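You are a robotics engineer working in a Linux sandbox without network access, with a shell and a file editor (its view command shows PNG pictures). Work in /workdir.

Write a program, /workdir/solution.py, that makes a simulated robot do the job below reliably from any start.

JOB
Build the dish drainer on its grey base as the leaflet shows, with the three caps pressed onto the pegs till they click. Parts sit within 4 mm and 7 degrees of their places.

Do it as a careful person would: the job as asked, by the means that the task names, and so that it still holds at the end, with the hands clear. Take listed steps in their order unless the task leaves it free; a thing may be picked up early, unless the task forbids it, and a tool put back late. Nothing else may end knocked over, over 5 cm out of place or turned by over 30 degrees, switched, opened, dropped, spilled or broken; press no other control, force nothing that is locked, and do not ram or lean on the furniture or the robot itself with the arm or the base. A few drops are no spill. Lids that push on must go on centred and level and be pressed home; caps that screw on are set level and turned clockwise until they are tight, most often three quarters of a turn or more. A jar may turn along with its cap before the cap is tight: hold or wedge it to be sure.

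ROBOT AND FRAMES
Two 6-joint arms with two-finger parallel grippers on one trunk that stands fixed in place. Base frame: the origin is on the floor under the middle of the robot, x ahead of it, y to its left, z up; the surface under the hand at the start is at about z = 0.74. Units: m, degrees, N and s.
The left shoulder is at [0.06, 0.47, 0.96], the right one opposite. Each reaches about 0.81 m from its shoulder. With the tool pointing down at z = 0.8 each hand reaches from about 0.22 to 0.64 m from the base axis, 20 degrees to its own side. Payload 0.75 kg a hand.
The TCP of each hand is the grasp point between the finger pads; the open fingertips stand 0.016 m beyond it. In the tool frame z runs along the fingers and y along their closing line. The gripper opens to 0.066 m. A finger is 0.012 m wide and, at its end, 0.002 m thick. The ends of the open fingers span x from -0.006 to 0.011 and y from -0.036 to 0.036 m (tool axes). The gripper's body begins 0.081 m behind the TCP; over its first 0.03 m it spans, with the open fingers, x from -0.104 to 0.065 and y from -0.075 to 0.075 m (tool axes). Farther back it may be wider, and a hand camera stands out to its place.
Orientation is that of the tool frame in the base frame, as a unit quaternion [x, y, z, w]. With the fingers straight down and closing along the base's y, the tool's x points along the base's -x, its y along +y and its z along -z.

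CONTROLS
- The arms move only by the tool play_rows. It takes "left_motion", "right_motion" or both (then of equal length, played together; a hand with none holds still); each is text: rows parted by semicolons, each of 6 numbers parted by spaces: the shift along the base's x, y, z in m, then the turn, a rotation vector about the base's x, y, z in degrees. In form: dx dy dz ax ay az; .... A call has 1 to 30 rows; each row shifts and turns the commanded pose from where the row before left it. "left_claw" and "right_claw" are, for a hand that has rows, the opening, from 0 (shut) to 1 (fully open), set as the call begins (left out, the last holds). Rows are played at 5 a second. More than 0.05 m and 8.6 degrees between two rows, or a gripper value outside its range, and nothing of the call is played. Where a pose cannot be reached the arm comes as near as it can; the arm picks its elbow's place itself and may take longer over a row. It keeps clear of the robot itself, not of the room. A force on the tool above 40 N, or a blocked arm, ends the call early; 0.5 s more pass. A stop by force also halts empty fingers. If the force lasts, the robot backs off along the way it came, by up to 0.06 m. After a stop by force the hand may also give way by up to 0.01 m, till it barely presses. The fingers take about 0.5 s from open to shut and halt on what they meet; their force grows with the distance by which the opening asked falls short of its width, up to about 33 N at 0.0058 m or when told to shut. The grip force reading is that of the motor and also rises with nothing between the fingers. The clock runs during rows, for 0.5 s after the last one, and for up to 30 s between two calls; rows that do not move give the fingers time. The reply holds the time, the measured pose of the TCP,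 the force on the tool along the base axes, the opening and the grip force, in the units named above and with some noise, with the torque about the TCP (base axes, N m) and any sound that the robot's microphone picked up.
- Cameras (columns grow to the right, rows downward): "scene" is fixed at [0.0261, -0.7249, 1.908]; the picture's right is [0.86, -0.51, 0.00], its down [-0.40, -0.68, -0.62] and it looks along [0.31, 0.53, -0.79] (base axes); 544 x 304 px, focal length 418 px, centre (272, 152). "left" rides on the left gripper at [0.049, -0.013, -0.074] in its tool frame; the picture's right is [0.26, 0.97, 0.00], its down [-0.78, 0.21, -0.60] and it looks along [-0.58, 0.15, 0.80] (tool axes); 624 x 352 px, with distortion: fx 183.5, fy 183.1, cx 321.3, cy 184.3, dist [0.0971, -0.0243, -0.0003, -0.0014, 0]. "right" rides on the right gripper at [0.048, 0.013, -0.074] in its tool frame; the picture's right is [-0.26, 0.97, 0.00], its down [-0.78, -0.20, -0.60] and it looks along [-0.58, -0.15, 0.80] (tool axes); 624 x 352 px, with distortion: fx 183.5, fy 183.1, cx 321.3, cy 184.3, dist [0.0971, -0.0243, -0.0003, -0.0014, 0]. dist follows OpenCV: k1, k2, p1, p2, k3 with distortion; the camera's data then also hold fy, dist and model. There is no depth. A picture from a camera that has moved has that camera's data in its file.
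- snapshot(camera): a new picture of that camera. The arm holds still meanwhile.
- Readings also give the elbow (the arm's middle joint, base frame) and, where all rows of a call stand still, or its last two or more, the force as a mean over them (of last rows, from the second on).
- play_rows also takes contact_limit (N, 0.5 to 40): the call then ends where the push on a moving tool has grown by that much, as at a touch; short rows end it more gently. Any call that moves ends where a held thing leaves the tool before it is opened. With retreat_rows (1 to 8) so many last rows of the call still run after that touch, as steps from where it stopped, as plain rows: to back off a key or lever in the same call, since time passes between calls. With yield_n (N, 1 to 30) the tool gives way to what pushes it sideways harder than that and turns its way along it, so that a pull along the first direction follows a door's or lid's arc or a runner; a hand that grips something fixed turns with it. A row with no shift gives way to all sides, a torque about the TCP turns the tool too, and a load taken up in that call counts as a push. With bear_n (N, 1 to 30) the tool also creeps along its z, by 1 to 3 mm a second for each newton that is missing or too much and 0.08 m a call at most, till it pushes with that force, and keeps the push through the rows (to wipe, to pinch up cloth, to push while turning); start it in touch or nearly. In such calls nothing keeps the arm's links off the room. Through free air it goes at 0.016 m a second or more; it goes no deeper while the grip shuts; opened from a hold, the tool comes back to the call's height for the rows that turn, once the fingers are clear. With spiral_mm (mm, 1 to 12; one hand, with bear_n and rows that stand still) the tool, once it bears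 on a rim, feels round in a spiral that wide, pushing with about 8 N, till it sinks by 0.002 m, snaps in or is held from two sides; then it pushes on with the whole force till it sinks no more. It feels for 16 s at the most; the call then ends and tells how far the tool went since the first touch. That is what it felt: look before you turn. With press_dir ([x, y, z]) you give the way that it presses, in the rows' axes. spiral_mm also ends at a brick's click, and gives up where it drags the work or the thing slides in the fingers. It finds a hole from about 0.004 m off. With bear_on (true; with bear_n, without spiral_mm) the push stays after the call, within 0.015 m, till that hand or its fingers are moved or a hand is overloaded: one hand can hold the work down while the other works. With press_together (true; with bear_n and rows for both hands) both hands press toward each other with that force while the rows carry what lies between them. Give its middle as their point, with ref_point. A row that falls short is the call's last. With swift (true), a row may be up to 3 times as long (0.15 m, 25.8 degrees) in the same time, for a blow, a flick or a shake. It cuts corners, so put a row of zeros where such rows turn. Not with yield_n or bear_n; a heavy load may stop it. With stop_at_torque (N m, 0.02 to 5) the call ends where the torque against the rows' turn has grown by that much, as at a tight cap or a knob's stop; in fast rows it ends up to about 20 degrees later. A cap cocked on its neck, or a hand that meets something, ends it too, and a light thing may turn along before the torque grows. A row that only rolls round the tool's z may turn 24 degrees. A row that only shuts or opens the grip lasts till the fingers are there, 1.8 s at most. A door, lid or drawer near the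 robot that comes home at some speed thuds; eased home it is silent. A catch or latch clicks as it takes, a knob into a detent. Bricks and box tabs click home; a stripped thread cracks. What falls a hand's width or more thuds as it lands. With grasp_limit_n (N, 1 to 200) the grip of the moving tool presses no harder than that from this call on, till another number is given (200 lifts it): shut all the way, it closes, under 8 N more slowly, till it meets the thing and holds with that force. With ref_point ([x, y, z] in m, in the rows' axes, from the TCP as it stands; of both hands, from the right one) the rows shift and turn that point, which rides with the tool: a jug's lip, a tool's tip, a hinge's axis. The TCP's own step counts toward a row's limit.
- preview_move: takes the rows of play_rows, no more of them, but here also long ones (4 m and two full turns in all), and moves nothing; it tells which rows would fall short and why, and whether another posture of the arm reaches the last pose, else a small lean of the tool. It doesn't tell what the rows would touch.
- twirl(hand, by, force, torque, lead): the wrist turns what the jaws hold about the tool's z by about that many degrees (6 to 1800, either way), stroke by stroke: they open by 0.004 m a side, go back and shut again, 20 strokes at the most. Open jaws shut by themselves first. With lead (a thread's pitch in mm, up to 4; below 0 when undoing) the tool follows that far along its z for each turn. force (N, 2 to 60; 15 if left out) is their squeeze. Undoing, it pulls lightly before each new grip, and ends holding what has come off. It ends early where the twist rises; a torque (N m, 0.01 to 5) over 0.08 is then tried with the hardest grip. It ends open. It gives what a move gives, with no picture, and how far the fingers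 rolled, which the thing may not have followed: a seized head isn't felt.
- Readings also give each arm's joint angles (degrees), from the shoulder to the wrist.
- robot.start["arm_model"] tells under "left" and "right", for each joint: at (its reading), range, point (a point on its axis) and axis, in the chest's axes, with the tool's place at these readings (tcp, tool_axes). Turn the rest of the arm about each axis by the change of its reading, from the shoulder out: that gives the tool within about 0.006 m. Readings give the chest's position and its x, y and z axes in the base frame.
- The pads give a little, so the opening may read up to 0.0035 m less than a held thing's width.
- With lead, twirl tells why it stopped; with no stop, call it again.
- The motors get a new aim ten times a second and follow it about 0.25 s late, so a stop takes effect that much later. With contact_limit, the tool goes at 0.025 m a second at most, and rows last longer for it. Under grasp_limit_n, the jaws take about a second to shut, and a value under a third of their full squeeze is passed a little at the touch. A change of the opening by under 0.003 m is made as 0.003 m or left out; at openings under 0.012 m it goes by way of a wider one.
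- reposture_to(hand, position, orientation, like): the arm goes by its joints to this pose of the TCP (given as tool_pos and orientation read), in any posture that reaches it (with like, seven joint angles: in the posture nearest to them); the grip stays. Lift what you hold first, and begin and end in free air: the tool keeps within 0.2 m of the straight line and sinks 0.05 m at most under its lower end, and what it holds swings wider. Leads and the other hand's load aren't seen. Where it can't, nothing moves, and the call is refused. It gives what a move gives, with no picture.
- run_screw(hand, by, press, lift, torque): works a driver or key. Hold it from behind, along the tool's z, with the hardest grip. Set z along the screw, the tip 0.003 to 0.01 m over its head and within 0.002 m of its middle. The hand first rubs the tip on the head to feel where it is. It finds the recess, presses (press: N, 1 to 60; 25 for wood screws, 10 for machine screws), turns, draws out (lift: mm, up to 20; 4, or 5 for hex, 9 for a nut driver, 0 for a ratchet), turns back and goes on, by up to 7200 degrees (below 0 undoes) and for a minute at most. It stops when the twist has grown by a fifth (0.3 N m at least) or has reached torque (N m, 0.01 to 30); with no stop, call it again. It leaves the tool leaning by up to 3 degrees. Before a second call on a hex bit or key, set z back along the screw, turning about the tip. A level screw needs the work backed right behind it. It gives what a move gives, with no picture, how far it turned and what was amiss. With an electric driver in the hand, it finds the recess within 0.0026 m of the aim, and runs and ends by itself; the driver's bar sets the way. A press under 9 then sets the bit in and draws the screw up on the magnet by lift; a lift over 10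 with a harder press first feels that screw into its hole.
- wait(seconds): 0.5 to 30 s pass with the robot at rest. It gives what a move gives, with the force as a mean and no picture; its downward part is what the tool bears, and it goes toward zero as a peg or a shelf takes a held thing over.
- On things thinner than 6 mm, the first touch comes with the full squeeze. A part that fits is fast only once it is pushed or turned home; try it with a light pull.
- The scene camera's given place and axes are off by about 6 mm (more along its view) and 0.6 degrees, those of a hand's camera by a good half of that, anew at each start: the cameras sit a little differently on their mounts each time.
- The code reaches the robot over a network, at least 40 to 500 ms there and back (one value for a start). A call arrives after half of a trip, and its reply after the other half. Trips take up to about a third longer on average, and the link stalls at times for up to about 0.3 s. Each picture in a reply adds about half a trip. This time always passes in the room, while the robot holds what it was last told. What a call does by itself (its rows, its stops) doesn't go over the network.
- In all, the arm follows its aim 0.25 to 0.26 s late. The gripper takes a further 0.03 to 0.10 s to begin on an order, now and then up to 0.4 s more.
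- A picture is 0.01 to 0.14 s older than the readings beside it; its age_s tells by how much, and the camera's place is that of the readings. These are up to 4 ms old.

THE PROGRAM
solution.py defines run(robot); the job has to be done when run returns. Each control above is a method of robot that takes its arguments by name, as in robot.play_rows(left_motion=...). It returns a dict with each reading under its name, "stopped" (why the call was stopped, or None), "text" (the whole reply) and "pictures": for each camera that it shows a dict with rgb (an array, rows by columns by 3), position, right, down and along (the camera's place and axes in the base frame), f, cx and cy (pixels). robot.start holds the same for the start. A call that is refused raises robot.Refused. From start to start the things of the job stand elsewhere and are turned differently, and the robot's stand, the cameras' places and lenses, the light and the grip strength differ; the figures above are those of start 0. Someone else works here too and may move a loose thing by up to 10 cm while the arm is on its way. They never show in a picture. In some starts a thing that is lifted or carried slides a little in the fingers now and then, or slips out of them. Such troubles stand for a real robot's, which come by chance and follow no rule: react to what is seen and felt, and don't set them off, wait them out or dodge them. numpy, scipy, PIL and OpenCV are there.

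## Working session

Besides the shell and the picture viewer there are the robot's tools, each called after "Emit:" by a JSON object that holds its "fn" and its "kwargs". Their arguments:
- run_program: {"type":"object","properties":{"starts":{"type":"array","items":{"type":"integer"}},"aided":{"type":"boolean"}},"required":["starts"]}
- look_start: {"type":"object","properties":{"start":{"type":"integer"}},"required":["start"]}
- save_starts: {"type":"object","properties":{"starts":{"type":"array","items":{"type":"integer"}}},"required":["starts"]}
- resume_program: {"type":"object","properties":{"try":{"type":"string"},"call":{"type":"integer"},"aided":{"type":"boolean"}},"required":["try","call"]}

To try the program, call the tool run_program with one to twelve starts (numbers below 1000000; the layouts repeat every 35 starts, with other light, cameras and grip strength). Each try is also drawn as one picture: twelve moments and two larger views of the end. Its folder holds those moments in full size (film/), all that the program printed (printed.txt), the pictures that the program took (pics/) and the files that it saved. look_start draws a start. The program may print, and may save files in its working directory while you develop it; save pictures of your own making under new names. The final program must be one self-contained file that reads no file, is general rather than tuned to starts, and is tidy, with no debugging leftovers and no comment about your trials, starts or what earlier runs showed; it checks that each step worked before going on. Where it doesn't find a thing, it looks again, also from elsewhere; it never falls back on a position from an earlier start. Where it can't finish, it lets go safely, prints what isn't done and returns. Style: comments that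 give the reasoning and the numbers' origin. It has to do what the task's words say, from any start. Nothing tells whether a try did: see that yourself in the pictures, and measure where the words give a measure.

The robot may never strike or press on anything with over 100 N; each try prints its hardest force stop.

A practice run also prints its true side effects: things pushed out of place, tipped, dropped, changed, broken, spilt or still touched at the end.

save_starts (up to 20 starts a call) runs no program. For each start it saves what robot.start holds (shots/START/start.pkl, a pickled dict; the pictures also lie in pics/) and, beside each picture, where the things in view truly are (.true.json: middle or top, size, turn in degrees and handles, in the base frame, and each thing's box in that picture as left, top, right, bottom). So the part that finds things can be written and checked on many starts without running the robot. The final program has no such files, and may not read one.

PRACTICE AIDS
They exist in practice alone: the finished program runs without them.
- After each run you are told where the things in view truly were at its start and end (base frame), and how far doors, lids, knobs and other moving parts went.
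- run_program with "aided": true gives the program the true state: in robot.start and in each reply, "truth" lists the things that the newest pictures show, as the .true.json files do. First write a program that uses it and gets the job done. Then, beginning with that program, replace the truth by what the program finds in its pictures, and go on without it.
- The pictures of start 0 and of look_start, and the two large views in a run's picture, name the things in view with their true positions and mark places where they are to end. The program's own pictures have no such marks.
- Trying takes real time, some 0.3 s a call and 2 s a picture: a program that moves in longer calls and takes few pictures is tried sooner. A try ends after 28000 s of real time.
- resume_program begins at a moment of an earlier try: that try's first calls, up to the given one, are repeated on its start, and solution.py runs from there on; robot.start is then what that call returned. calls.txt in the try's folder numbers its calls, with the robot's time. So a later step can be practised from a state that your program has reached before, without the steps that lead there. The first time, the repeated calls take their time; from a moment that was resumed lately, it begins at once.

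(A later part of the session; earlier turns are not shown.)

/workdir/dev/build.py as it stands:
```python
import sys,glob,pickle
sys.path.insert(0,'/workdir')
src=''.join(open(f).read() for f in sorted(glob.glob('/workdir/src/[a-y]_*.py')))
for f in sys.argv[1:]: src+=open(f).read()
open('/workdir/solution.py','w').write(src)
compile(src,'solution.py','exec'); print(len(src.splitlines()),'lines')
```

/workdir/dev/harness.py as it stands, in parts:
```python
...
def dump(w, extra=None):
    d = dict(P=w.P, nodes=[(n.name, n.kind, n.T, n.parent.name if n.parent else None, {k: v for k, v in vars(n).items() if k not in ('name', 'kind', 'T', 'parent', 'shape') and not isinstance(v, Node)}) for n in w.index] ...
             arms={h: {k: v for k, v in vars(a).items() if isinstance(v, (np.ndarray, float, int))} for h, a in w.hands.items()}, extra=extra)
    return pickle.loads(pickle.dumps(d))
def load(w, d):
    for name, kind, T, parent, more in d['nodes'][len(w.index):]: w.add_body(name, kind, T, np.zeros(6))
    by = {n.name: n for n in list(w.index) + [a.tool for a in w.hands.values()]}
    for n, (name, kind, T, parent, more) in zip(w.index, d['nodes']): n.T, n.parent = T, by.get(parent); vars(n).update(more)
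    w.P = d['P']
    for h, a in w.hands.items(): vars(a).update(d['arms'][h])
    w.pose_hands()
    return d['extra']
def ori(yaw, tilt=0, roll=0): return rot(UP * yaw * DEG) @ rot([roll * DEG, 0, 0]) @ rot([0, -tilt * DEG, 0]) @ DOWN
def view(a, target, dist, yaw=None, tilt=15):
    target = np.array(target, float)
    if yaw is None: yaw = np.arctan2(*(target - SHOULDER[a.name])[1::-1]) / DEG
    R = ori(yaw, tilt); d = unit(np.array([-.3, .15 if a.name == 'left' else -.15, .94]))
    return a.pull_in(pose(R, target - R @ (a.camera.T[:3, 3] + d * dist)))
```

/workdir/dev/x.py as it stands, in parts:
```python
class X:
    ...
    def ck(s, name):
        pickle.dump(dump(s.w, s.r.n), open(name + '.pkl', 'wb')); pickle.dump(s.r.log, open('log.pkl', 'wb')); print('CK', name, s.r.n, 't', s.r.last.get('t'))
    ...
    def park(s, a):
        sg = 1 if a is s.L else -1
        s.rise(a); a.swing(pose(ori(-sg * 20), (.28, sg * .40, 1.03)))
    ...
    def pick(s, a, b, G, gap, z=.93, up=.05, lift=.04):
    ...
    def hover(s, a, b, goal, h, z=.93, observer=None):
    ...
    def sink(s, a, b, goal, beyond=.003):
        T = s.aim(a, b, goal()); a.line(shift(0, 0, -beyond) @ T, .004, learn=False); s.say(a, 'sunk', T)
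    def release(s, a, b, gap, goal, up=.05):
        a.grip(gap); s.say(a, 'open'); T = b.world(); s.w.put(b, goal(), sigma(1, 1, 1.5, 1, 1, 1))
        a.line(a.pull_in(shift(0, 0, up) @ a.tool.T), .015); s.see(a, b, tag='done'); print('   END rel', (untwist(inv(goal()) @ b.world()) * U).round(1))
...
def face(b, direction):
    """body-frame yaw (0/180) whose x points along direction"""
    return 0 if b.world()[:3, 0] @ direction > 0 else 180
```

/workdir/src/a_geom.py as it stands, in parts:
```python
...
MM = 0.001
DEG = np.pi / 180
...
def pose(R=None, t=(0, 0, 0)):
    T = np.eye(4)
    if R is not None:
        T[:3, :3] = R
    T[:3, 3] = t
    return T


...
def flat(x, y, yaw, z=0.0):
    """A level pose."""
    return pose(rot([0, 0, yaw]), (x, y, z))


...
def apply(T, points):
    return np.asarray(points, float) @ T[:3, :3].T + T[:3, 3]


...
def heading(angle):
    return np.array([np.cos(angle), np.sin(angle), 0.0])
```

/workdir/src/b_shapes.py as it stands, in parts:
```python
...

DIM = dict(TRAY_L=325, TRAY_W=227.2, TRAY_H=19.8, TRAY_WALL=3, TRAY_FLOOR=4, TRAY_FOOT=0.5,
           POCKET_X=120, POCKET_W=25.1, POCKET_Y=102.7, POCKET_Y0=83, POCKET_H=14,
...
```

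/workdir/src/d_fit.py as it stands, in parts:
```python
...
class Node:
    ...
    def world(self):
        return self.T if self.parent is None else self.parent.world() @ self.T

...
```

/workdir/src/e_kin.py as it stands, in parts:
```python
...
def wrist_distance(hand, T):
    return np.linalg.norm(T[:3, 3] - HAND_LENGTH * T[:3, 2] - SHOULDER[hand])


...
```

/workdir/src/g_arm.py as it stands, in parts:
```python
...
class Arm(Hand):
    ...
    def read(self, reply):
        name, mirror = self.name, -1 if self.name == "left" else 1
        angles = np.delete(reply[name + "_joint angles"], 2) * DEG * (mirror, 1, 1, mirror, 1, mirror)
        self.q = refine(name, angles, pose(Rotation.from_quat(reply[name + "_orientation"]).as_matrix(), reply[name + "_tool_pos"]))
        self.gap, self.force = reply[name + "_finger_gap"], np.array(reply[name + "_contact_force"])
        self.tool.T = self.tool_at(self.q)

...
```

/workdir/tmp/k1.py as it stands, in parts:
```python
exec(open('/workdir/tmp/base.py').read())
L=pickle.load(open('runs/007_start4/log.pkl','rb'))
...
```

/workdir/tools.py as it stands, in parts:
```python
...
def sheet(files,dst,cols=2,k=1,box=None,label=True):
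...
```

```bash
cd /workdir; export OMP_NUM_THREADS=1; cat > tmp/k2.py <<'E'
exec(open('/workdir/tmp/base.py').read())
import re,collections
O=pickle.load(open('runs/010_start4/pre.pkl','rb'))
print(collections.Counter(re.sub(r'[-\d.]+','N',o[2])[:330] for o in O).most_common(6))
ok=O[0][2]
for T,q,t in sorted(O,key=lambda o:-o[1][2]):
    bad='short' in t and 'no row' not in t.lower()
    if bad or q[2]>150*DEG or abs(q[4])<8*DEG: print(T[:3,3],(q/DEG).round(0),'%.3f'%wrist_distance('left',T),t[:110].replace('\n',' ') if bad else '')
E
python3 tmp/k2.py | cut -c1-1500 | head -90
```

```text
[('every row is in reach', 231), ("left hand would fall short: row N, N, N (row N: the arm would meet the robot's body; short by N m and N degrees; no clear posture reaches the last pose from here)", 5), ("left hand would fall short: row N, N, N, N, N, N, N (row N: the arm would meet the robot's body; short by N m and N degrees; no clear posture reaches the last pose from here)", 4), ("left hand would fall short: row N, N, N, N, N (row N: the arm would meet the robot's body; short by N m and N degrees; no clear posture reaches the last pose from here)", 4), ("left hand would fall short: row N, N, N, N (row N: the arm would meet the robot's body; short by N m and N degrees; no clear posture reaches the last pose from here)", 4), ("left hand would fall short: row N, N, N, N, N, N, N, N, N (row N: the arm would meet the robot's body; short by N m and N degrees; no clear posture reaches the last pose from here)", 3)]
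[0.18 0.29 0.83] [-47. -12. 177.  19. -30.  62.] 0.075 left hand would fall short: row 25, 26, 27, 28, 29, 30 (row 25: the arm would meet the robot's body; short by 
[0.19 0.49 0.83] [ 24. -40. 177. -24.  23.  13.] 0.076 left hand would fall short: row 26, 27, 28, 29, 30 (row 26: the arm would meet the robot's body; short by 0.00
[0.15 0.42 0.83] [-61. -45. 175.  23.  46. 155.] 0.086 left hand would fall short: row 24, 25, 26, 27, 28, 29, 30 (row 24: the arm would meet the robot's body; short
[0.16 0.48 0.79] [-34.  -9. 174.  46.  25. -13.] 0.090 left hand would fall short: row 22, 23, 24, 25, 26, 27, 28, 29, 30 (row 22: the arm would meet the robot's bod
[0.16 0.44 0.86] [-100.  -24.  171.   33.   67.  -31.] 0.106 left hand would fall short: row 18, 19, 20, 21, 22, 23, 24, 25, 26, 27, 28, 29, 30 (row 18: the arm would meet
[0.17 0.58 0.78] [  80.    6.  171.   83.  -28. -158.] 0.108 left hand would fall short: row 24, 25, 26, 27, 28, 29, 30 (row 24: the arm would meet the robot's body; short
[0.16 0.45 0.81] [-15. -25. 170.   3.  35. 139.] 0.114 left hand would fall short: row 22, 23, 24, 25, 26, 27, 28, 29, 30 (row 22: the arm would meet the robot's bod
[0.18 0.36 0.81] [  17.    9.  169.  -73.   45. -169.] 0.117 left hand would fall short: row 20, 21, 22, 23, 24, 25, 26, 27, 28, 29, 30 (row 20: the arm would meet the rob
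[0.26 0.55 0.81] [  58.    4.  166.   84.  -41. -137.] 0.133 left hand would fall short: row 27, 28, 29, 30 (row 27: the arm would meet the robot's body; short by 0.009 m 
[0.16 0.39 0.86] [-23. -34. 162. -14.  50.  68.] 0.154 left hand would fall short: row 28, 29, 30 (row 28: the arm would meet the robot's body; short by 0.008 m and 
[0.19 0.46 0.86] [  1. -32. 162.  -4.  48. -94.] 0.156 left hand would fall short: row 27, 28, 29, 30 (row 27: the arm would meet the robot's body; short by 0.006 m 
[0.22 0.4  0.97] [ 43. -50. 161. -54.  83. -17.] 0.158 
[0.2  0.55 0.8 ] [ 27.  -7. 160.   3.  26. 127.] 0.161 left hand would fall short: row 26, 27, 28, 29, 30 (row 26: the arm would meet the robot's body; short by 0.00
[0.17 0.52 0.81] [-23.   0. 160.  36.  50. 138.] 0.161 left hand would fall short: row 26, 27, 28, 29, 30 (row 26: the arm would meet the robot's body; short by 0.00
[0.18 0.32 0.94] [-37. -54. 159. -19.  46. 166.] 0.167 
[0.18 0.32 0.99] [-21. -64. 159. -39.  52. -74.] 0.169 
[0.31 0.57 0.92] [  6. -29. 158.  65.  24. -10.] 0.175 
[0.22 0.47 0.76] [ 43.  20. 158. -60.  37. 152.] 0.175 left hand would fall short: row 27, 28, 29, 30 (row 27: the arm would meet the robot's body; short by 0.009 m 
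[0.16 0.49 0.76] [ -39.   22.  158.   37.   41. -116.] 0.175 left hand would fall short: row 24, 25, 26, 27, 28, 29, 30 (row 24: the arm would meet the robot's body; short
[0.21 0.56 0.77] [ 25.   6. 158.  13.  18.   1.] 0.175 left hand would fall short: row 29, 30 (row 29: the arm would meet the robot's body; short by 0.007 m and 1.0 
[0.17 0.53 0.84] [-28.   6. 158.  36.  63. -86.] 0.175 left hand would fall short: row 26, 27, 28, 29, 30 (row 26: the arm would meet the robot's body; short by 0.00
[0.22 0.45 0.81] [-41.   4. 155.  38.  47.  -9.] 0.187 left hand would fall short: row 28, 29, 30 (row 28: the arm would meet the robot's body; short by 0.008 m and 
[0.26 0.62 0.82] [ 52.  -5. 155. -61.  23.  33.] 0.187 
[0.3  0.58 0.76] [ 33.  13. 155.  56. -15. 162.] 0.191 left hand would fall short: row 28, 29, 30 (row 28: the arm would meet the robot's body; short by 0.009 m and 
[0.29 0.56 0.91] [ 22. -30. 154.  -1.  25.  99.] 0.193 
[0.21 0.38 0.89] [ -17.  -31.  154.  -14.   52. -109.] 0.193 
[0.24 0.49 0.87] [ 53.  -9. 154. -44.  65. 143.] 0.194 
[0.28 0.48 0.93] [-37. -23. 154.  55.  64. -82.] 0.196 
[0.18 0.46 0.81] [-59.  17. 153.  33.  61.  89.] 0.198 left hand would fall short: row 22, 23, 24, 25, 26, 27, 28, 29, 30 (row 22: the arm would meet the robot's bod
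[0.16 0.36 0.8 ] [-52.  -1. 153.   7.  42.  98.] 0.198 left hand would fall short: row 24, 25, 26, 27, 28, 29, 30 (row 24: the arm would meet the robot's body; short
[0.24 0.43 0.83] [-14. -11. 153.   2.  40. -26.] 0.200 
[0.19 0.29 0.85] [-54. -16. 151.  -3.  34. 137.] 0.206 
[0.16 0.37 0.97] [-50. -59. 151.   4.  69. -73.] 0.208 
[0.18 0.31 0.86] [-54. -19. 151.  -1.  43. -13.] 0.209 
[0.26 0.43 0.82] [-20.  -7. 151.  15.  38. 116.] 0.210 
[0.21 0.31 0.79] [-59.   4. 150.  30.  27. 145.] 0.212 left hand would fall short: row 28, 29, 30 (row 28: the arm would meet the robot's body; short by 0.009 m and 
[0.22 0.65 0.81] [ 66.   2. 150. -45.  31. 106.] 0.213 
[0.15 0.62 0.84] [ 44.  -4. 146.  15.  55. -91.] 0.233 left hand would fall short: row 30 (row 30: the arm would meet the robot's body; short by 0.005 m and 2.0 degr
[0.18 0.29 0.83] [-21.  12. 144. -48.  60.  15.] 0.243 left hand would fall short: row 27, 28, 29, 30 (row 27: the arm would meet the robot's body; short by 0.007 m 
[0.19 0.26 0.76] [-41.  18. 142. -47.  32. -13.] 0.251 left hand would fall short: row 28, 29, 30 (row 28: the arm would meet the robot's body; short by 0.004 m and 
[0.37 0.26 0.91] [-37.  -7. 141.  54.   8.  52.] 0.260 
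[0.34 0.12 0.93] [-53.   3. 130. -45.  -6. 151.] 0.310 
[0.16 0.23 0.84] [-58.  13. 124. -15.  66. 134.] 0.334 left hand would fall short: row 28, 29, 30 (row 28: the arm would meet the robot's body; short by 0.008 m and 
[0.15 0.03 0.8 ] [ -80.   27.  106.    7.   37. -125.] 0.411 left hand would fall short: row 27, 28, 29, 30 (row 27: the arm would meet the robot's body; short by 0.017 m 
[0.21 0.06 0.82] [-81.  35.  91.  27.  68. 145.] 0.466 left hand would fall short: row 29, 30 (row 29: the arm would meet the robot's body; short by 0.016 m and 7.0 
[0.24 0.   0.76] [-81.  51.  73.  33.  69. -88.] 0.519 left hand would fall short: row 29, 30 (row 29: the arm would meet the robot's body; short by 0.021 m and 2.0 
```

```bash
cd /workdir; export OMP_NUM_THREADS=1; cat > tmp/k2.py <<'E'
exec(open('/workdir/tmp/base.py').read())
O=pickle.load(open('runs/010_start4/pre.pkl','rb'))
C=np.array(list(itertools.product((-104,65),(-75,75),(-81,-111)))+[(0,0,16),(0,0,-200),(0,0,-150)])*MM
R=[]
for T,q,t in O:
    P=apply(T,C); lo=P[P[:,2]<.97] if (P[:,2]<.97).any() else P+1; i=np.argmin(lo[:,0]); R.append((lo[i],P[-2],'short' in t,wrist_distance('left',T),T[:3,3]))
for r in sorted(R,key=lambda r:r[0][0])[:75]:
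    if r[3]>.17: print(r[0],r[1],'%.3f'%r[3],r[4],'BAD' if r[2] else '')
print([r for r in sorted(R,key=lambda r:r[0][0])[75:] if r[2]])
E
python3 tmp/k2.py; python3 -c "
from tools import *
sheet(['runs/009_start4/film/'+f for f in sorted(os.listdir('runs/009_start4/film'))[-2:]],'tmp/a.png',2)"
```

```text
[-0.02  0.16  0.86] [0.03 0.08 0.99] 0.392 [0.15 0.17 0.86] 
[0.03 0.16 0.93] [0.06 0.16 1.06] 0.327 [0.18 0.13 0.9 ] 
[0.03 0.01 0.87] [ 0.09 -0.    1.01] 0.474 [0.19 0.08 0.86] 
[0.04 0.26 0.94] [0.16 0.21 1.06] 0.295 [0.17 0.24 0.86] 
[0.05 0.07 0.89] [0.13 0.07 0.99] 0.411 [0.15 0.03 0.8 ] BAD
[0.05 0.37 0.9 ] [0.18 0.32 1.  ] 0.198 [0.16 0.36 0.8 ] BAD
[0.05 0.12 0.95] [0.14 0.14 1.08] 0.358 [0.16 0.07 0.89] 
[0.05 0.09 0.88] [0.13 0.01 0.99] 0.466 [0.21 0.06 0.82] BAD
[0.06 0.42 0.93] [0.16 0.3  0.93] 0.198 [0.18 0.46 0.81] BAD
[0.06 0.05 0.9 ] [ 0.14 -0.    1.02] 0.485 [0.22 0.02 0.84] 
[0.06 0.25 0.96] [0.17 0.32 1.05] 0.206 [0.19 0.29 0.85] 
[0.06 0.66 0.96] [0.22 0.63 1.03] 0.233 [0.15 0.62 0.84] BAD
[0.07 0.33 0.88] [0.17 0.29 0.99] 0.212 [0.21 0.31 0.79] BAD
[0.07 0.72 0.96] [0.17 0.79 1.05] 0.352 [0.17 0.67 0.89] 
[0.07 0.3  0.94] [0.17 0.32 1.06] 0.209 [0.18 0.31 0.86] 
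[0.08 0.44 0.85] [0.19 0.36 0.92] 0.175 [0.16 0.49 0.76] BAD
[0.08 0.04 0.94] [0.22 0.   1.05] 0.499 [0.2  0.04 0.85] 
[0.08 0.22 0.91] [0.16 0.13 1.01] 0.358 [0.25 0.25 0.88] 
[0.09 0.14 0.94] [0.23 0.19 1.02] 0.334 [0.16 0.23 0.84] BAD
[0.09 0.75 0.87] [0.17 0.73 1.  ] 0.285 [0.16 0.66 0.81] 
[0.09 0.74 0.88] [0.21 0.74 0.98] 0.307 [0.22 0.66 0.8 ] 
[0.1  0.49 0.94] [0.21 0.39 0.97] 0.175 [0.17 0.53 0.84] BAD
[0.1  0.53 0.83] [0.18 0.59 0.92] 0.175 [0.22 0.47 0.76] BAD
[0.11 0.13 0.93] [0.24 0.15 1.05] 0.372 [0.23 0.15 0.85] 
[0.11 0.14 0.96] [0.17 0.11 1.07] 0.391 [0.24 0.18 0.89] 
[0.11 0.57 0.91] [0.17 0.62 1.02] 0.194 [0.24 0.49 0.87] 
[0.11 0.42 0.91] [0.2  0.35 0.98] 0.187 [0.22 0.45 0.81] BAD
[0.11 0.36 0.95] [0.22 0.36 1.09] 0.236 [0.25 0.39 0.89] 
[0.12 0.49 0.95] [0.2  0.43 1.08] 0.193 [0.21 0.38 0.89] 
[0.12 0.58 0.89] [0.15 0.66 0.99] 0.213 [0.22 0.65 0.81] 
[0.12 0.02 0.87] [ 0.17 -0.03  1.01] 0.515 [ 0.27 -0.04  0.83] 
[ 0.12 -0.08  0.81] [ 0.14 -0.04  0.93] 0.519 [0.24 0.   0.76] BAD
[0.12 0.42 0.93] [0.25 0.4  1.02] 0.210 [0.26 0.43 0.82] 
[0.13 0.54 0.97] [0.21 0.59 1.09] 0.231 [0.21 0.6  0.89] 
[0.13 0.05 0.97] [0.18 0.1  1.1 ] 0.419 [0.21 0.13 0.91] 
[0.13 0.57 0.88] [0.17 0.61 1.  ] 0.187 [0.26 0.62 0.82] 
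[0.13 0.61 0.85] [0.22 0.54 0.96] 0.175 [0.21 0.56 0.77] BAD
[0.13 0.33 0.84] [0.25 0.31 0.94] 0.251 [0.19 0.26 0.76] BAD
[0.14 0.64 0.9 ] [0.19 0.7  1.03] 0.278 [0.3  0.69 0.86] 
[0.15 0.15 0.92] [0.29 0.18 1.01] 0.379 [0.21 0.27 0.85] 
[0.15 0.1  0.97] [0.24 0.22 1.  ] 0.316 [0.27 0.08 0.85] 
[0.15 0.31 0.89] [0.15 0.32 1.11] 0.229 [0.15 0.31 0.91] 
[0.15 0.61 0.93] [0.23 0.62 1.04] 0.240 [0.25 0.68 0.85] 
[0.15 0.51 0.82] [0.22 0.58 0.95] 0.191 [0.3  0.58 0.76] BAD
[0.16 0.64 0.95] [0.27 0.6  1.07] 0.273 [0.27 0.58 0.87] 
[0.16 0.14 0.94] [0.21 0.23 1.06] 0.304 [0.26 0.16 0.88] 
[0.16 0.4  0.89] [0.29 0.38 0.97] 0.243 [0.18 0.29 0.83] BAD
[0.16 0.43 0.92] [0.29 0.53 0.97] 0.236 [0.28 0.38 0.84] 
[0.16 0.56 0.96] [0.12 0.59 1.17] 0.252 [0.16 0.56 0.98] 
[0.16 0.08 0.96] [0.15 0.04 1.17] 0.488 [0.16 0.07 0.97] 
[0.16 0.43 0.86] [0.27 0.34 0.97] 0.245 [0.27 0.37 0.77] 
[0.16 0.37 0.95] [0.11 0.41 1.15] 0.208 [0.16 0.37 0.97] 
[0.16 0.49 0.92] [0.24 0.42 1.03] 0.200 [0.24 0.43 0.83] 
[0.16 0.59 0.93] [0.28 0.61 1.02] 0.272 [0.24 0.6  0.82] 
[0.16 0.29 0.93] [0.26 0.3  1.05] 0.281 [0.21 0.17 0.9 ] 
[0.17 0.46 0.94] [0.31 0.5  1.1 ] 0.285 [0.18 0.46 0.95] 
[0.17 0.04 0.88] [0.21 0.08 1.  ] 0.424 [0.31 0.03 0.83] 
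[0.17 0.27 0.95] [0.27 0.31 1.09] 0.290 [0.26 0.15 0.97] 
[0.17 0.73 0.9 ] [0.34 0.76 0.93] 0.402 [0.24 0.7  0.77] 
[]
```

View /workdir/tmp/a.png

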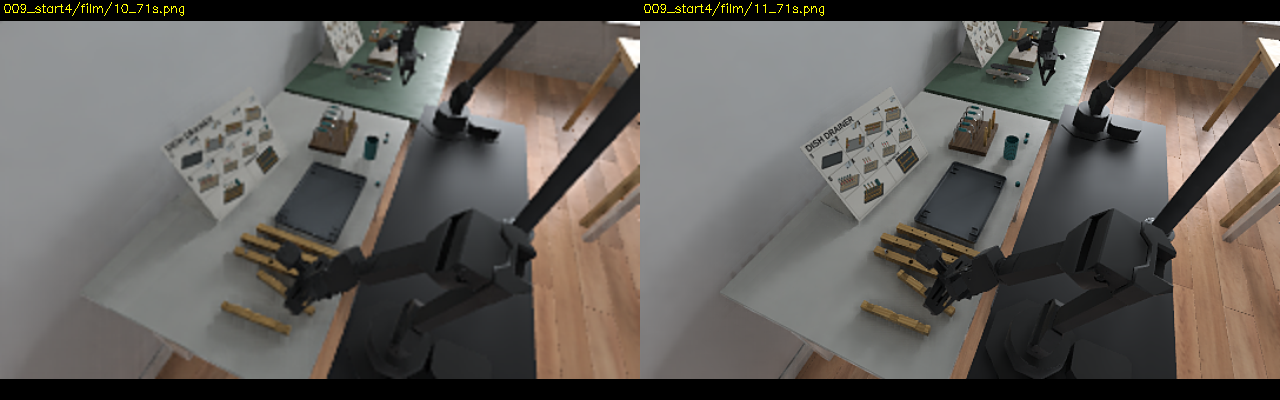

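```bash
cd /workdir; cat >> dev/x.py <<'E'
def rot4(deg): return flat(0, 0, deg * DEG)
def run(robot):
    x = X(robot, START, CK)
    try: main(x, x.w, x.L, x.R, x.tray)
    finally: pickle.dump(x.r.log, open('log.pkl', 'wb'))
E
cat > dev/e1.py <<'E'
START, CK = 4, ('009_start4', 'pulled')
def main(x, w, L, R, tray):
    for b, k in zip(x.B['bearer'], (-1, 1)):
        f = face(b, heading(0)); G = rot4(f) @ pose(ori(0, 30 if k > 0 else 10), (-.04 if k > 0 else -.03, 0, .022))
        goal = lambda: tray.world() @ flat(k * .12, 0, (90 - f) * DEG, .004)
        x.pick(L, b, G, .04)
        x.hover(L, b, goal, .015, observer=lambda o: view(o, goal()[:3, 3], .32, tilt=45, yaw=45 if k < 0 else 60))
        x.sink(L, b, goal); x.release(L, b, .035, goal); x.park(R); x.ck('bearer%d' % k)
E
python3 dev/build.py dev/harness.py dev/x.py dev/e1.py
```

```text
1114 lines
```

Emit:
{"fn": "resume_program", "kwargs": {"try": "009_start4", "call": 37}}

```text
start 4: the program crashed; ended at 116 s after 39 calls; force stops 0; side effects: none; picture: runs/011_start4/film.png
truly, at the start (base frame, m): drainer base middle [0.459, 0.038, 0.75], turned -92.0 degrees; notched bearer middle [0.37, 0.42, 0.753], turned -103.0 degrees; notched bearer middle [0.41, 0.515, 0.753], turned -87.0 degrees; hoop rail middle [0.407, 0.253, 0.754], turned 0.0 degrees; hoop rail middle [0.433, 0.302, 0.754], turned 2.0 degrees; peg rail middle [0.426, 0.356, 0.761], turned 1.0 degrees; plate hoop middle [0.528, -0.23, 0.794], turned -86.0 degrees; plate hoop middle [0.531, -0.274, 0.794], turned -86.0 degrees; plate hoop middle [0.535, -0.318, 0.794], turned -86.0 degrees; plate hoop middle [0.538, -0.361, 0.794], turned -86.0 degrees; plate hoop middle [0.541, -0.405, 0.794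], turned -86.0 degrees; glass peg middle [0.437, -0.259, 0.8], turned -86.0 degrees; glass peg middle [0.442, -0.325, 0.8], turned -86.0 degrees; glass peg middle [0.447, -0.39, 0.8], turned -86.0 degrees; cutlery cup middle [0.325, -0.261, 0.785], turned -74.0 degrees; peg cap middle [0.286, -0.378, 0.749], turned 116.0 degrees
truly, at the end (base frame, m): drainer base middle [0.408, 0.044, 0.75], turned -91.0 degrees; notched bearer middle [0.411, 0.163, 0.759], turned -91.0 degrees; notched bearer middle [0.41, 0.515, 0.753], turned -87.0 degrees; hoop rail middle [0.407, 0.253, 0.754], turned 0.0 degrees; hoop rail middle [0.433, 0.302, 0.754], turned 2.0 degrees; peg rail middle [0.426, 0.356, 0.761], turned 1.0 degrees; plate hoop middle [0.528, -0.23, 0.794], turned -86.0 degrees; plate hoop middle [0.531, -0.274, 0.794], turned -86.0 degrees; plate hoop middle [0.535, -0.318, 0.794], turned -86.0 degrees; plate hoop middle [0.538, -0.361, 0.794], turned -86.0 degrees; plate hoop middle [0.541, -0.405, 0.794], turned -86.0 degrees; glass peg middle [0.437, -0.259, 0.8], turned -86.0 degrees; glass peg middle [0.442, -0.325, 0.8], turned -86.0 degrees; glass peg middle [0.447, -0.39, 0.8], turned -86.0 degrees; cutlery cup middle [0.325, -0.261, 0.785], turned -74.0 degrees; peg cap middle [0.286, -0.378, 0.749], turned 116.0 degrees
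  -0.1 -0.   0.   0. ] obj [-0.  0. -0. -0. -0. -0.] 69/0.83
   at 50 miss [-1.2 -0.3  0.3 -0.2 -0.1 -0.3] F [ 5.  -1.1 -5.2] gap 0.0396 lead [ 0.41 -0.87  0.14  0.22 -0.21  0.1 ] 
   shut 51 miss [-1.4  0.1  0.3 -0.3 -0.1 -0.3] F [ 4.3 -1.5 -0.5] gap 0.0191 lead [ 0.35 -0.85  0.11  0.26 -0.22  0.02] 
   see 53 l held cam [-0.  -0.  -0.1  0.   0.   0. ] obj [-0.1 -0.1  0.1 -0.  -0.   0.2] 53/0.99
PLACE bearer1 reach 0.417
   see 60 l hover cam [-0.4 -0.4  0.4 -0.   0.   0. ] obj [ 0.1 -0.3 -0.5  0.   0.1 -0.1] 64/0.76
   see 63 r obs cam [-0.   0.2 -0.1 -0.  -0.   0.1] obj [-0.   0.   0.1 -0.   0.   0. ] 14/0.87
   hover 66 miss [-0.4  0.1  0.5 -0.1 -0.  -0. ] F [ 6.5 -6.8 -5.2] gap 0.0191 lead [ 0.27 -1.67 -0.09 -0.1  -0.28  0.56] 
   see 67 l hover2 cam [-0.2  0.2 -0.1 -0.  -0.   0. ] obj [ 0.1 -0.2  0.3 -0.  -0.  -0. ] 63/0.79
   rel [-0.1  0.3 15.7 -0.1 -0.  -0.1]
   sunk 68 miss [-0.2  0.1  1.   0.1  0.   0.2] F [-9.4  9.8  9.9] gap 0.0191 lead [-0.15  0.12 -1.08  0.08 -1.    0.09] 
   open 69 F [-5.4  4.6  2.3] gap 0.0353 lead [-0.14 -0.43 -0.47  0.24 -0.76 -0.3 ] 
   see 71 l done cam [-0.1  0.1  0.  -0.  -0.  -0. ] obj [-0.3  0.   2.4  0.1  0.5 -0.1] 65/0.97
   END rel [-0.2  0.   2.4  0.1  0.5 -0.1]
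CK bearer-1 73 t 109.5
PICK left bearer2 reach 0.216
Traceback (most recent call last):
  File "solution.py", line 1105, in run
    try: main(x, x.w, x.L, x.R, x.tray)
         ~~~~^^^^^^^^^^^^^^^^^^^^^^^^^^
  File "solution.py", line 1112, in main
    x.pick(L, b, G, .04)
    ~~~~~~^^^^^^^^^^^^^^
  File "solution.py", line 1072, in pick
    s.over(a, b.world() @ G, z); a.line(a.pull_in(shift(0, 0, up) @ b.world() @ G), .03); s.see(a, b, tag='pre')
                                 ~~~~~~^^^^^^^^^^^^^^^^^^^^^^^^^^^^^^^^^^^^^^^^^^^^^^^^^
  File "solution.py", line 953, in line
    self.follow(list(itertools.accumulate(poses, lambda q, P: self.angles_for(P, q), initial=self.q))[1:], still, learn)
    ~~~~~~~~~~~^^^^^^^^^^^^^^^^^^^^^^^^^^^^^^^^^^^^^^^^^^^^^^^^^^^^^^^^^^^^^^^^^^^^^^^^^^^^^^^^^^^^^^^^^^^^^^^^^^^^^^^^^
  File "solution.py", line 942, in follow
    self.play(commands, still)
    ~~~~~~~~~^^^^^^^^^^^^^^^^^
  File "solution.py", line 931, in play
    raise Stopped(reply["stopped"] or "out of reach")
<run_path>.Stopped: out of reach
```

```bash
cd /workdir; export OMP_NUM_THREADS=1; python3 - <<'E'
import pickle
L=pickle.load(open('runs/011_start4/log.pkl','rb'))
for l in L[-3:]:
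    print(l[0],l[3]['left_joint angles'],l[3]['left_tool_pos']); 
print(L[-1][2]); print(L[-1][3]['text'][-700:])
from tools import *
fs=sorted(glob.glob('runs/011_start4/v*.jpg')); print(fs)
sheet([fs[i] for i in (2,4,5,6)],'tmp/a.png',2,k=.7)
E
```

```text
74 [44.6, 15.1, 0.0, 95.3, -3.0, 62.2, 48.7] [0.3817, 0.1659, 0.9311]
75 [-11.9, -18.1, 0.0, 140.2, 12.3, 29.2, -12.0] [0.3725, 0.5148, 0.9313]
76 [-12.4, 0.8, 0.0, 147.7, 65.6, 5.0, -66.9] [0.3743, 0.5232, 0.8304]
{'left_motion': '-0.000705 0.001179 -0.027495 0.126212 0.792233 0.386617;-0.000681 0.001767 -0.024421 0.281716 0.112962 0.414478;-0.000761 0.001825 -0.024403 0.325255 0.121692 0.379755;-0.000689 0.001789 -0.024286 0.349287 0.083499 0.323177;0.000428 0.001530 -0.023566 0.325518 -0.293323 0.218745', 'left_claw': 0.6060606060606061}
, 0.8, 0.0, 147.7, 65.6, 5.0, -66.9]
left_elbow: [0.122, 0.4839, 1.2589]
left hand out of reach, approached as far as the arm can: row 5 (row 5: the arm can't take that pose from this posture; short by 0.02 m and 0.0 degrees)
right_tool_pos: [0.2794, -0.3981, 1.0279]
right_orientation: [-0.169, 0.985, 0.012, -0.001]
right_contact_force: [4.5, 1.9, 0.7]
right_torque: [0.0, -0.1, -0.1]
right_finger_gap: 0.0659
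right_grasp_force: 0.0
right_joint angles: [16.9, -24.0, 0.0, 119.9, 1.4, 84.2, -2.8]
right_elbow: [-0.005, -0.49, 1.2579]
left joints allow a turn about the tool's z of: [110.0, -250.0]
chest position: [0.0001, 0.0, 0.9602]
chest axes: [[1.0, 0.0, 0.0], [0.0, 1.0, 0.0], [0.0, 0.0, 1.0]]
['runs/011_start4/v041_pre.jpg', 'runs/011_start4/v046_at.jpg', 'runs/011_start4/v053_held.jpg', 'runs/011_start4/v060_hover.jpg', 'runs/011_start4/v063_obs.jpg', 'runs/011_start4/v067_hover2.jpg', 'runs/011_start4/v071_done.jpg']
```

View /workdir/tmp/a.png

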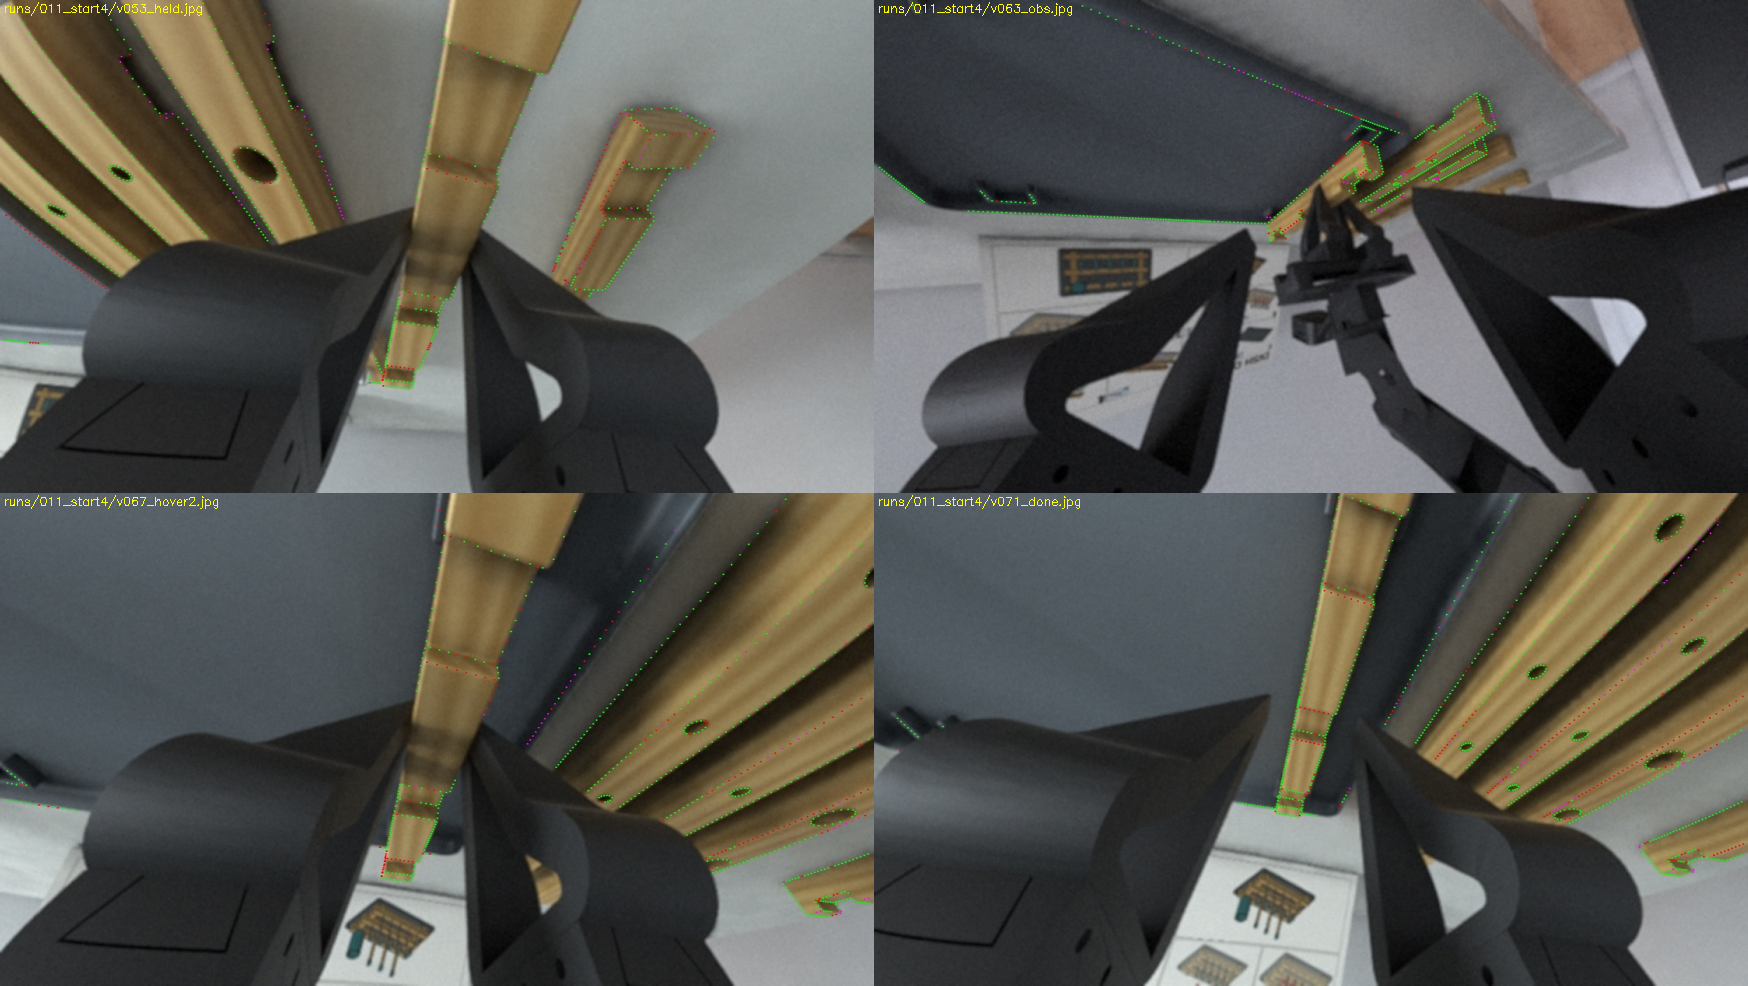

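```bash
cd /workdir; sed -i 's/TRAY_FLOOR=4,/TRAY_FLOOR=6,/' src/b_shapes.py; cat > dev/e1.py <<'E'
START, CK = 4, ('011_start4', 'bearer-1')
REACH = .596
def main(x, w, L, R, tray):
    b = x.B['bearer'][1]; k = 1
    f = face(b, heading(0)); G = rot4(f) @ pose(ori(0, 18), (-.054, 0, .022))
    goal = lambda: tray.world() @ flat(k * .12, 0, (90 - f) * DEG, .006)
    x.pick(L, b, G, .04)
    x.hover(L, b, goal, .013)
    x.sink(L, b, goal); x.release(L, b, .035, goal); x.ck('bearer%d' % k)
    for b, j in zip(x.B['peg rail'] + x.B['hoop rail'][::-1], (1, 0, -1)):
        G = pose(ori(0, 12), (-.02, 0, .024))
        def goal():
            A, B = sorted((max((apply(e.world(), (s * .076 * abs(j), 0, .011)) for s in (1, -1)), key=lambda p: j * p[0]) for e in x.B['bearer']), key=lambda p: -p[1])
            return flat(*((A + B) / 2)[:2], np.arctan2(*(B - A)[1::-1]), .757)
        x.pick(L, b, G, .038)
        x.hover(L, b, goal, .019, observer=lambda o: view(o, goal()[:3, 3] + (0, -.11, 0), .24, tilt=35, yaw=35))
        x.sink(L, b, goal); x.release(L, b, .035, goal); x.park(R); x.ck('rail%d' % j)
    x.park(L); x.ck('rails')
E
python3 dev/build.py dev/harness.py dev/x.py dev/e1.py
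```

```text
1124 lines
```

Emit:
{"fn": "resume_program", "kwargs": {"try": "011_start4", "call": 73}}

```text
start 4: the program ran to its end; ended at 288 s after 145 calls; force stops 0; side effects: none; picture: runs/012_start4/film.png
truly, at the start (base frame, m): drainer base middle [0.459, 0.038, 0.75], turned -92.0 degrees; notched bearer middle [0.37, 0.42, 0.753], turned -103.0 degrees; notched bearer middle [0.41, 0.515, 0.753], turned -87.0 degrees; hoop rail middle [0.407, 0.253, 0.754], turned 0.0 degrees; hoop rail middle [0.433, 0.302, 0.754], turned 2.0 degrees; peg rail middle [0.426, 0.356, 0.761], turned 1.0 degrees; plate hoop middle [0.528, -0.23, 0.794], turned -86.0 degrees; plate hoop middle [0.531, -0.274, 0.794], turned -86.0 degrees; plate hoop middle [0.535, -0.318, 0.794], turned -86.0 degrees; plate hoop middle [0.538, -0.361, 0.794], turned -86.0 degrees; plate hoop middle [0.541, -0.405, 0.794], turned -86.0 degrees; glass peg middle [0.437, -0.259, 0.8], turned -86.0 degrees; glass peg middle [0.442, -0.325, 0.8], turned -86.0 degrees; glass peg middle [0.447, -0.39, 0.8], turned -86.0 degrees; cutlery cup middle [0.325, -0.261, 0.785], turned -74.0 degrees; peg cap middle [0.286, -0.378, 0.749], turned 116.0 degrees
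truly, at the end (base frame, m): drainer base middle [0.409, 0.044, 0.75], turned -91.0 degrees; notched bearer middle [0.411, 0.163, 0.759], turned -91.0 degrees; notched bearer middle [0.406, -0.077, 0.759], turned -91.0 degrees; hoop rail middle [0.333, 0.045, 0.771], turned -91.0 degrees; hoop rail middle [0.408, 0.043, 0.771], turned -91.0 degrees; peg rail middle [0.484, 0.042, 0.778], turned -91.0 degrees; plate hoop middle [0.528, -0.23, 0.794], turned -86.0 degrees; plate hoop middle [0.531, -0.274, 0.794], turned -86.0 degrees; plate hoop middle [0.535, -0.318, 0.794], turned -86.0 degrees; plate hoop middle [0.538, -0.361, 0.794], turned -86.0 degrees; plate hoop middle [0.541, -0.405, 0.794], turned -86.0 degrees; glass peg middle [0.437, -0.259, 0.8], turned -86.0 degrees; glass peg middle [0.442, -0.325, 0.8], turned -86.0 degrees; glass peg middle [0.447, -0.39, 0.8], turned -86.0 degrees; cutlery cup middle [0.325, -0.261, 0.785], turned -74.0 degrees; peg cap middle [0.286, -0.378, 0.749], turned 116.0 degrees
] 
   shut 156 miss [ 2.3 -2.8  0.9 -0.4 -0.3 -0.2] F [-2.1  1.7  3.5] gap 0.0216 lead [-0.11 -0.28 -0.34  0.04 -0.42  0.21] 
   see 158 l held cam [ 0.1  0.  -0.2  0.  -0.   0. ] obj [ 0.3  0.   0.4 -0.  -0.1  0.2] 32/0.99
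PLACE hoop rail4 reach 0.508
   see 165 l hover cam [ 0.3  0.2 -0.1 -0.   0.   0.1] obj [-0.   0.5  0.3  0.1  0.1 -0. ] 30/0.77
   see 168 r obs cam [-0.   0.5  0.  -0.  -0.   0.1] obj [ 0.1  0.  -0.   0.  -0.   0. ] 18/0.93
   hover 172 miss [-0.3 -0.2  1.6 -0.3  0.1 -0.4] F [-0.4 -1.4 -5.8] gap 0.0216 lead [ 0.12 -2.23 -0.7  -0.2  -0.45 -0.07] 
   see 173 l hover2 cam [ 0.  0. -0. -0.  0.  0.] obj [-0.  0.  0.  0.  0.  0.] 30/0.76
   rel [ 0.6 -0.5 21.1 -0.2 -0.4 -0.3]
   sunk 174 miss [-0.1  0.2  0.3 -0.1 -0.3 -0.1] F [1.1 0.4 3.3] gap 0.022 lead [-0.38 -0.23  0.02 -0.09 -0.62  0.1 ] 
   open 175 F [ 2.  -0.2  2.5] gap 0.0346 lead [-0.34 -0.24 -0.22 -0.11 -0.06  0.19] 
   see 177 l done cam [ 0.  -0.2  0.2 -0.  -0.  -0. ] obj [-0.  -0.2  0.7  0.2  0.4 -0.2] 31/0.78
   END rel [-0.  -0.3  0.7  0.2  0.4 -0.1]
CK rail0 179 t 237.2
PICK left hoop rail3 reach 0.359
   see 183 l pre cam [-0.4  0.3 -0.2  0.   0.  -0. ] obj [ 0. -0. -0.  0. -0. -0.] 32/0.98
   see 188 l at cam [-0.1 -0.1  0.   0.  -0.  -0. ] obj [-0. -0.  0.  0. -0.  0.] 32/0.97
   at 192 miss [ 0.2 -0.   0.1  0.1 -0.1 -0.2] F [ 3.9 -5.  -2.9] gap 0.0378 lead [ 0.3  -1.33  0.35 -0.12 -0.74  0.29] 
   shut 193 miss [ 0.3  0.2  0.1 -0.2  0.1 -0.5] F [ 2.8 -4.1 -0.6] gap 0.0216 lead [ 0.16 -1.3   0.28  0.31 -0.58 -0.37] 
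   see 195 l held cam [-0.2  0.   0.1  0.   0.   0. ] obj [-0.4 -0.1 -0.   0.   0.1 -0.2] 32/0.99
PLACE hoop rail3 reach 0.456
   see 202 l hover cam [ 0.1  0.1 -0.3  0.  -0.  -0. ] obj [-0.4  0.1  0.3 -0.   0.1 -0. ] 30/0.75
   see 205 r obs cam [ 0.2 -0.2 -0.  -0.  -0.   0. ] obj [ 0.1  0.  -0.   0.  -0.   0. ] 19/0.92
   hover 209 miss [-0.9 -0.3 -1.5 -0.2  0.1 -0.1] F [ 5.5 -6.5 -4.1] gap 0.0216 lead [-0.31 -2.11  0.49 -0.12 -0.44  0.32] 
   see 210 l hover2 cam [-0.1  0.   0.   0.  -0.  -0. ] obj [ 0.  -0.1  0.   0.   0.  -0. ] 30/0.77
   rel [ 0.2 -1.5 17.7 -0.3 -0.1 -0.2]
   sunk 211 miss [-0.6 -0.4  0.1 -0.3 -0.2 -0.1] F [ 0.8 -1.8  6.5] gap 0.022 lead [-0.24 -0.17  0.25 -0.16 -0.4   0.34] 
   open 212 F [0.3 0.2 3.1] gap 0.0346 lead [-0.28 -0.38  0.28 -0.04 -0.48 -0.07] 
   see 214 l done cam [-0.   0.1 -0.1 -0.  -0.   0. ] obj [ 0.2 -0.3  0.8  0.2  0.4 -0.2] 31/0.80
   END rel [ 0.2 -0.4  0.8  0.2  0.4 -0.2]
CK rail-1 216 t 283.5
CK rails 218 t 287.9
```

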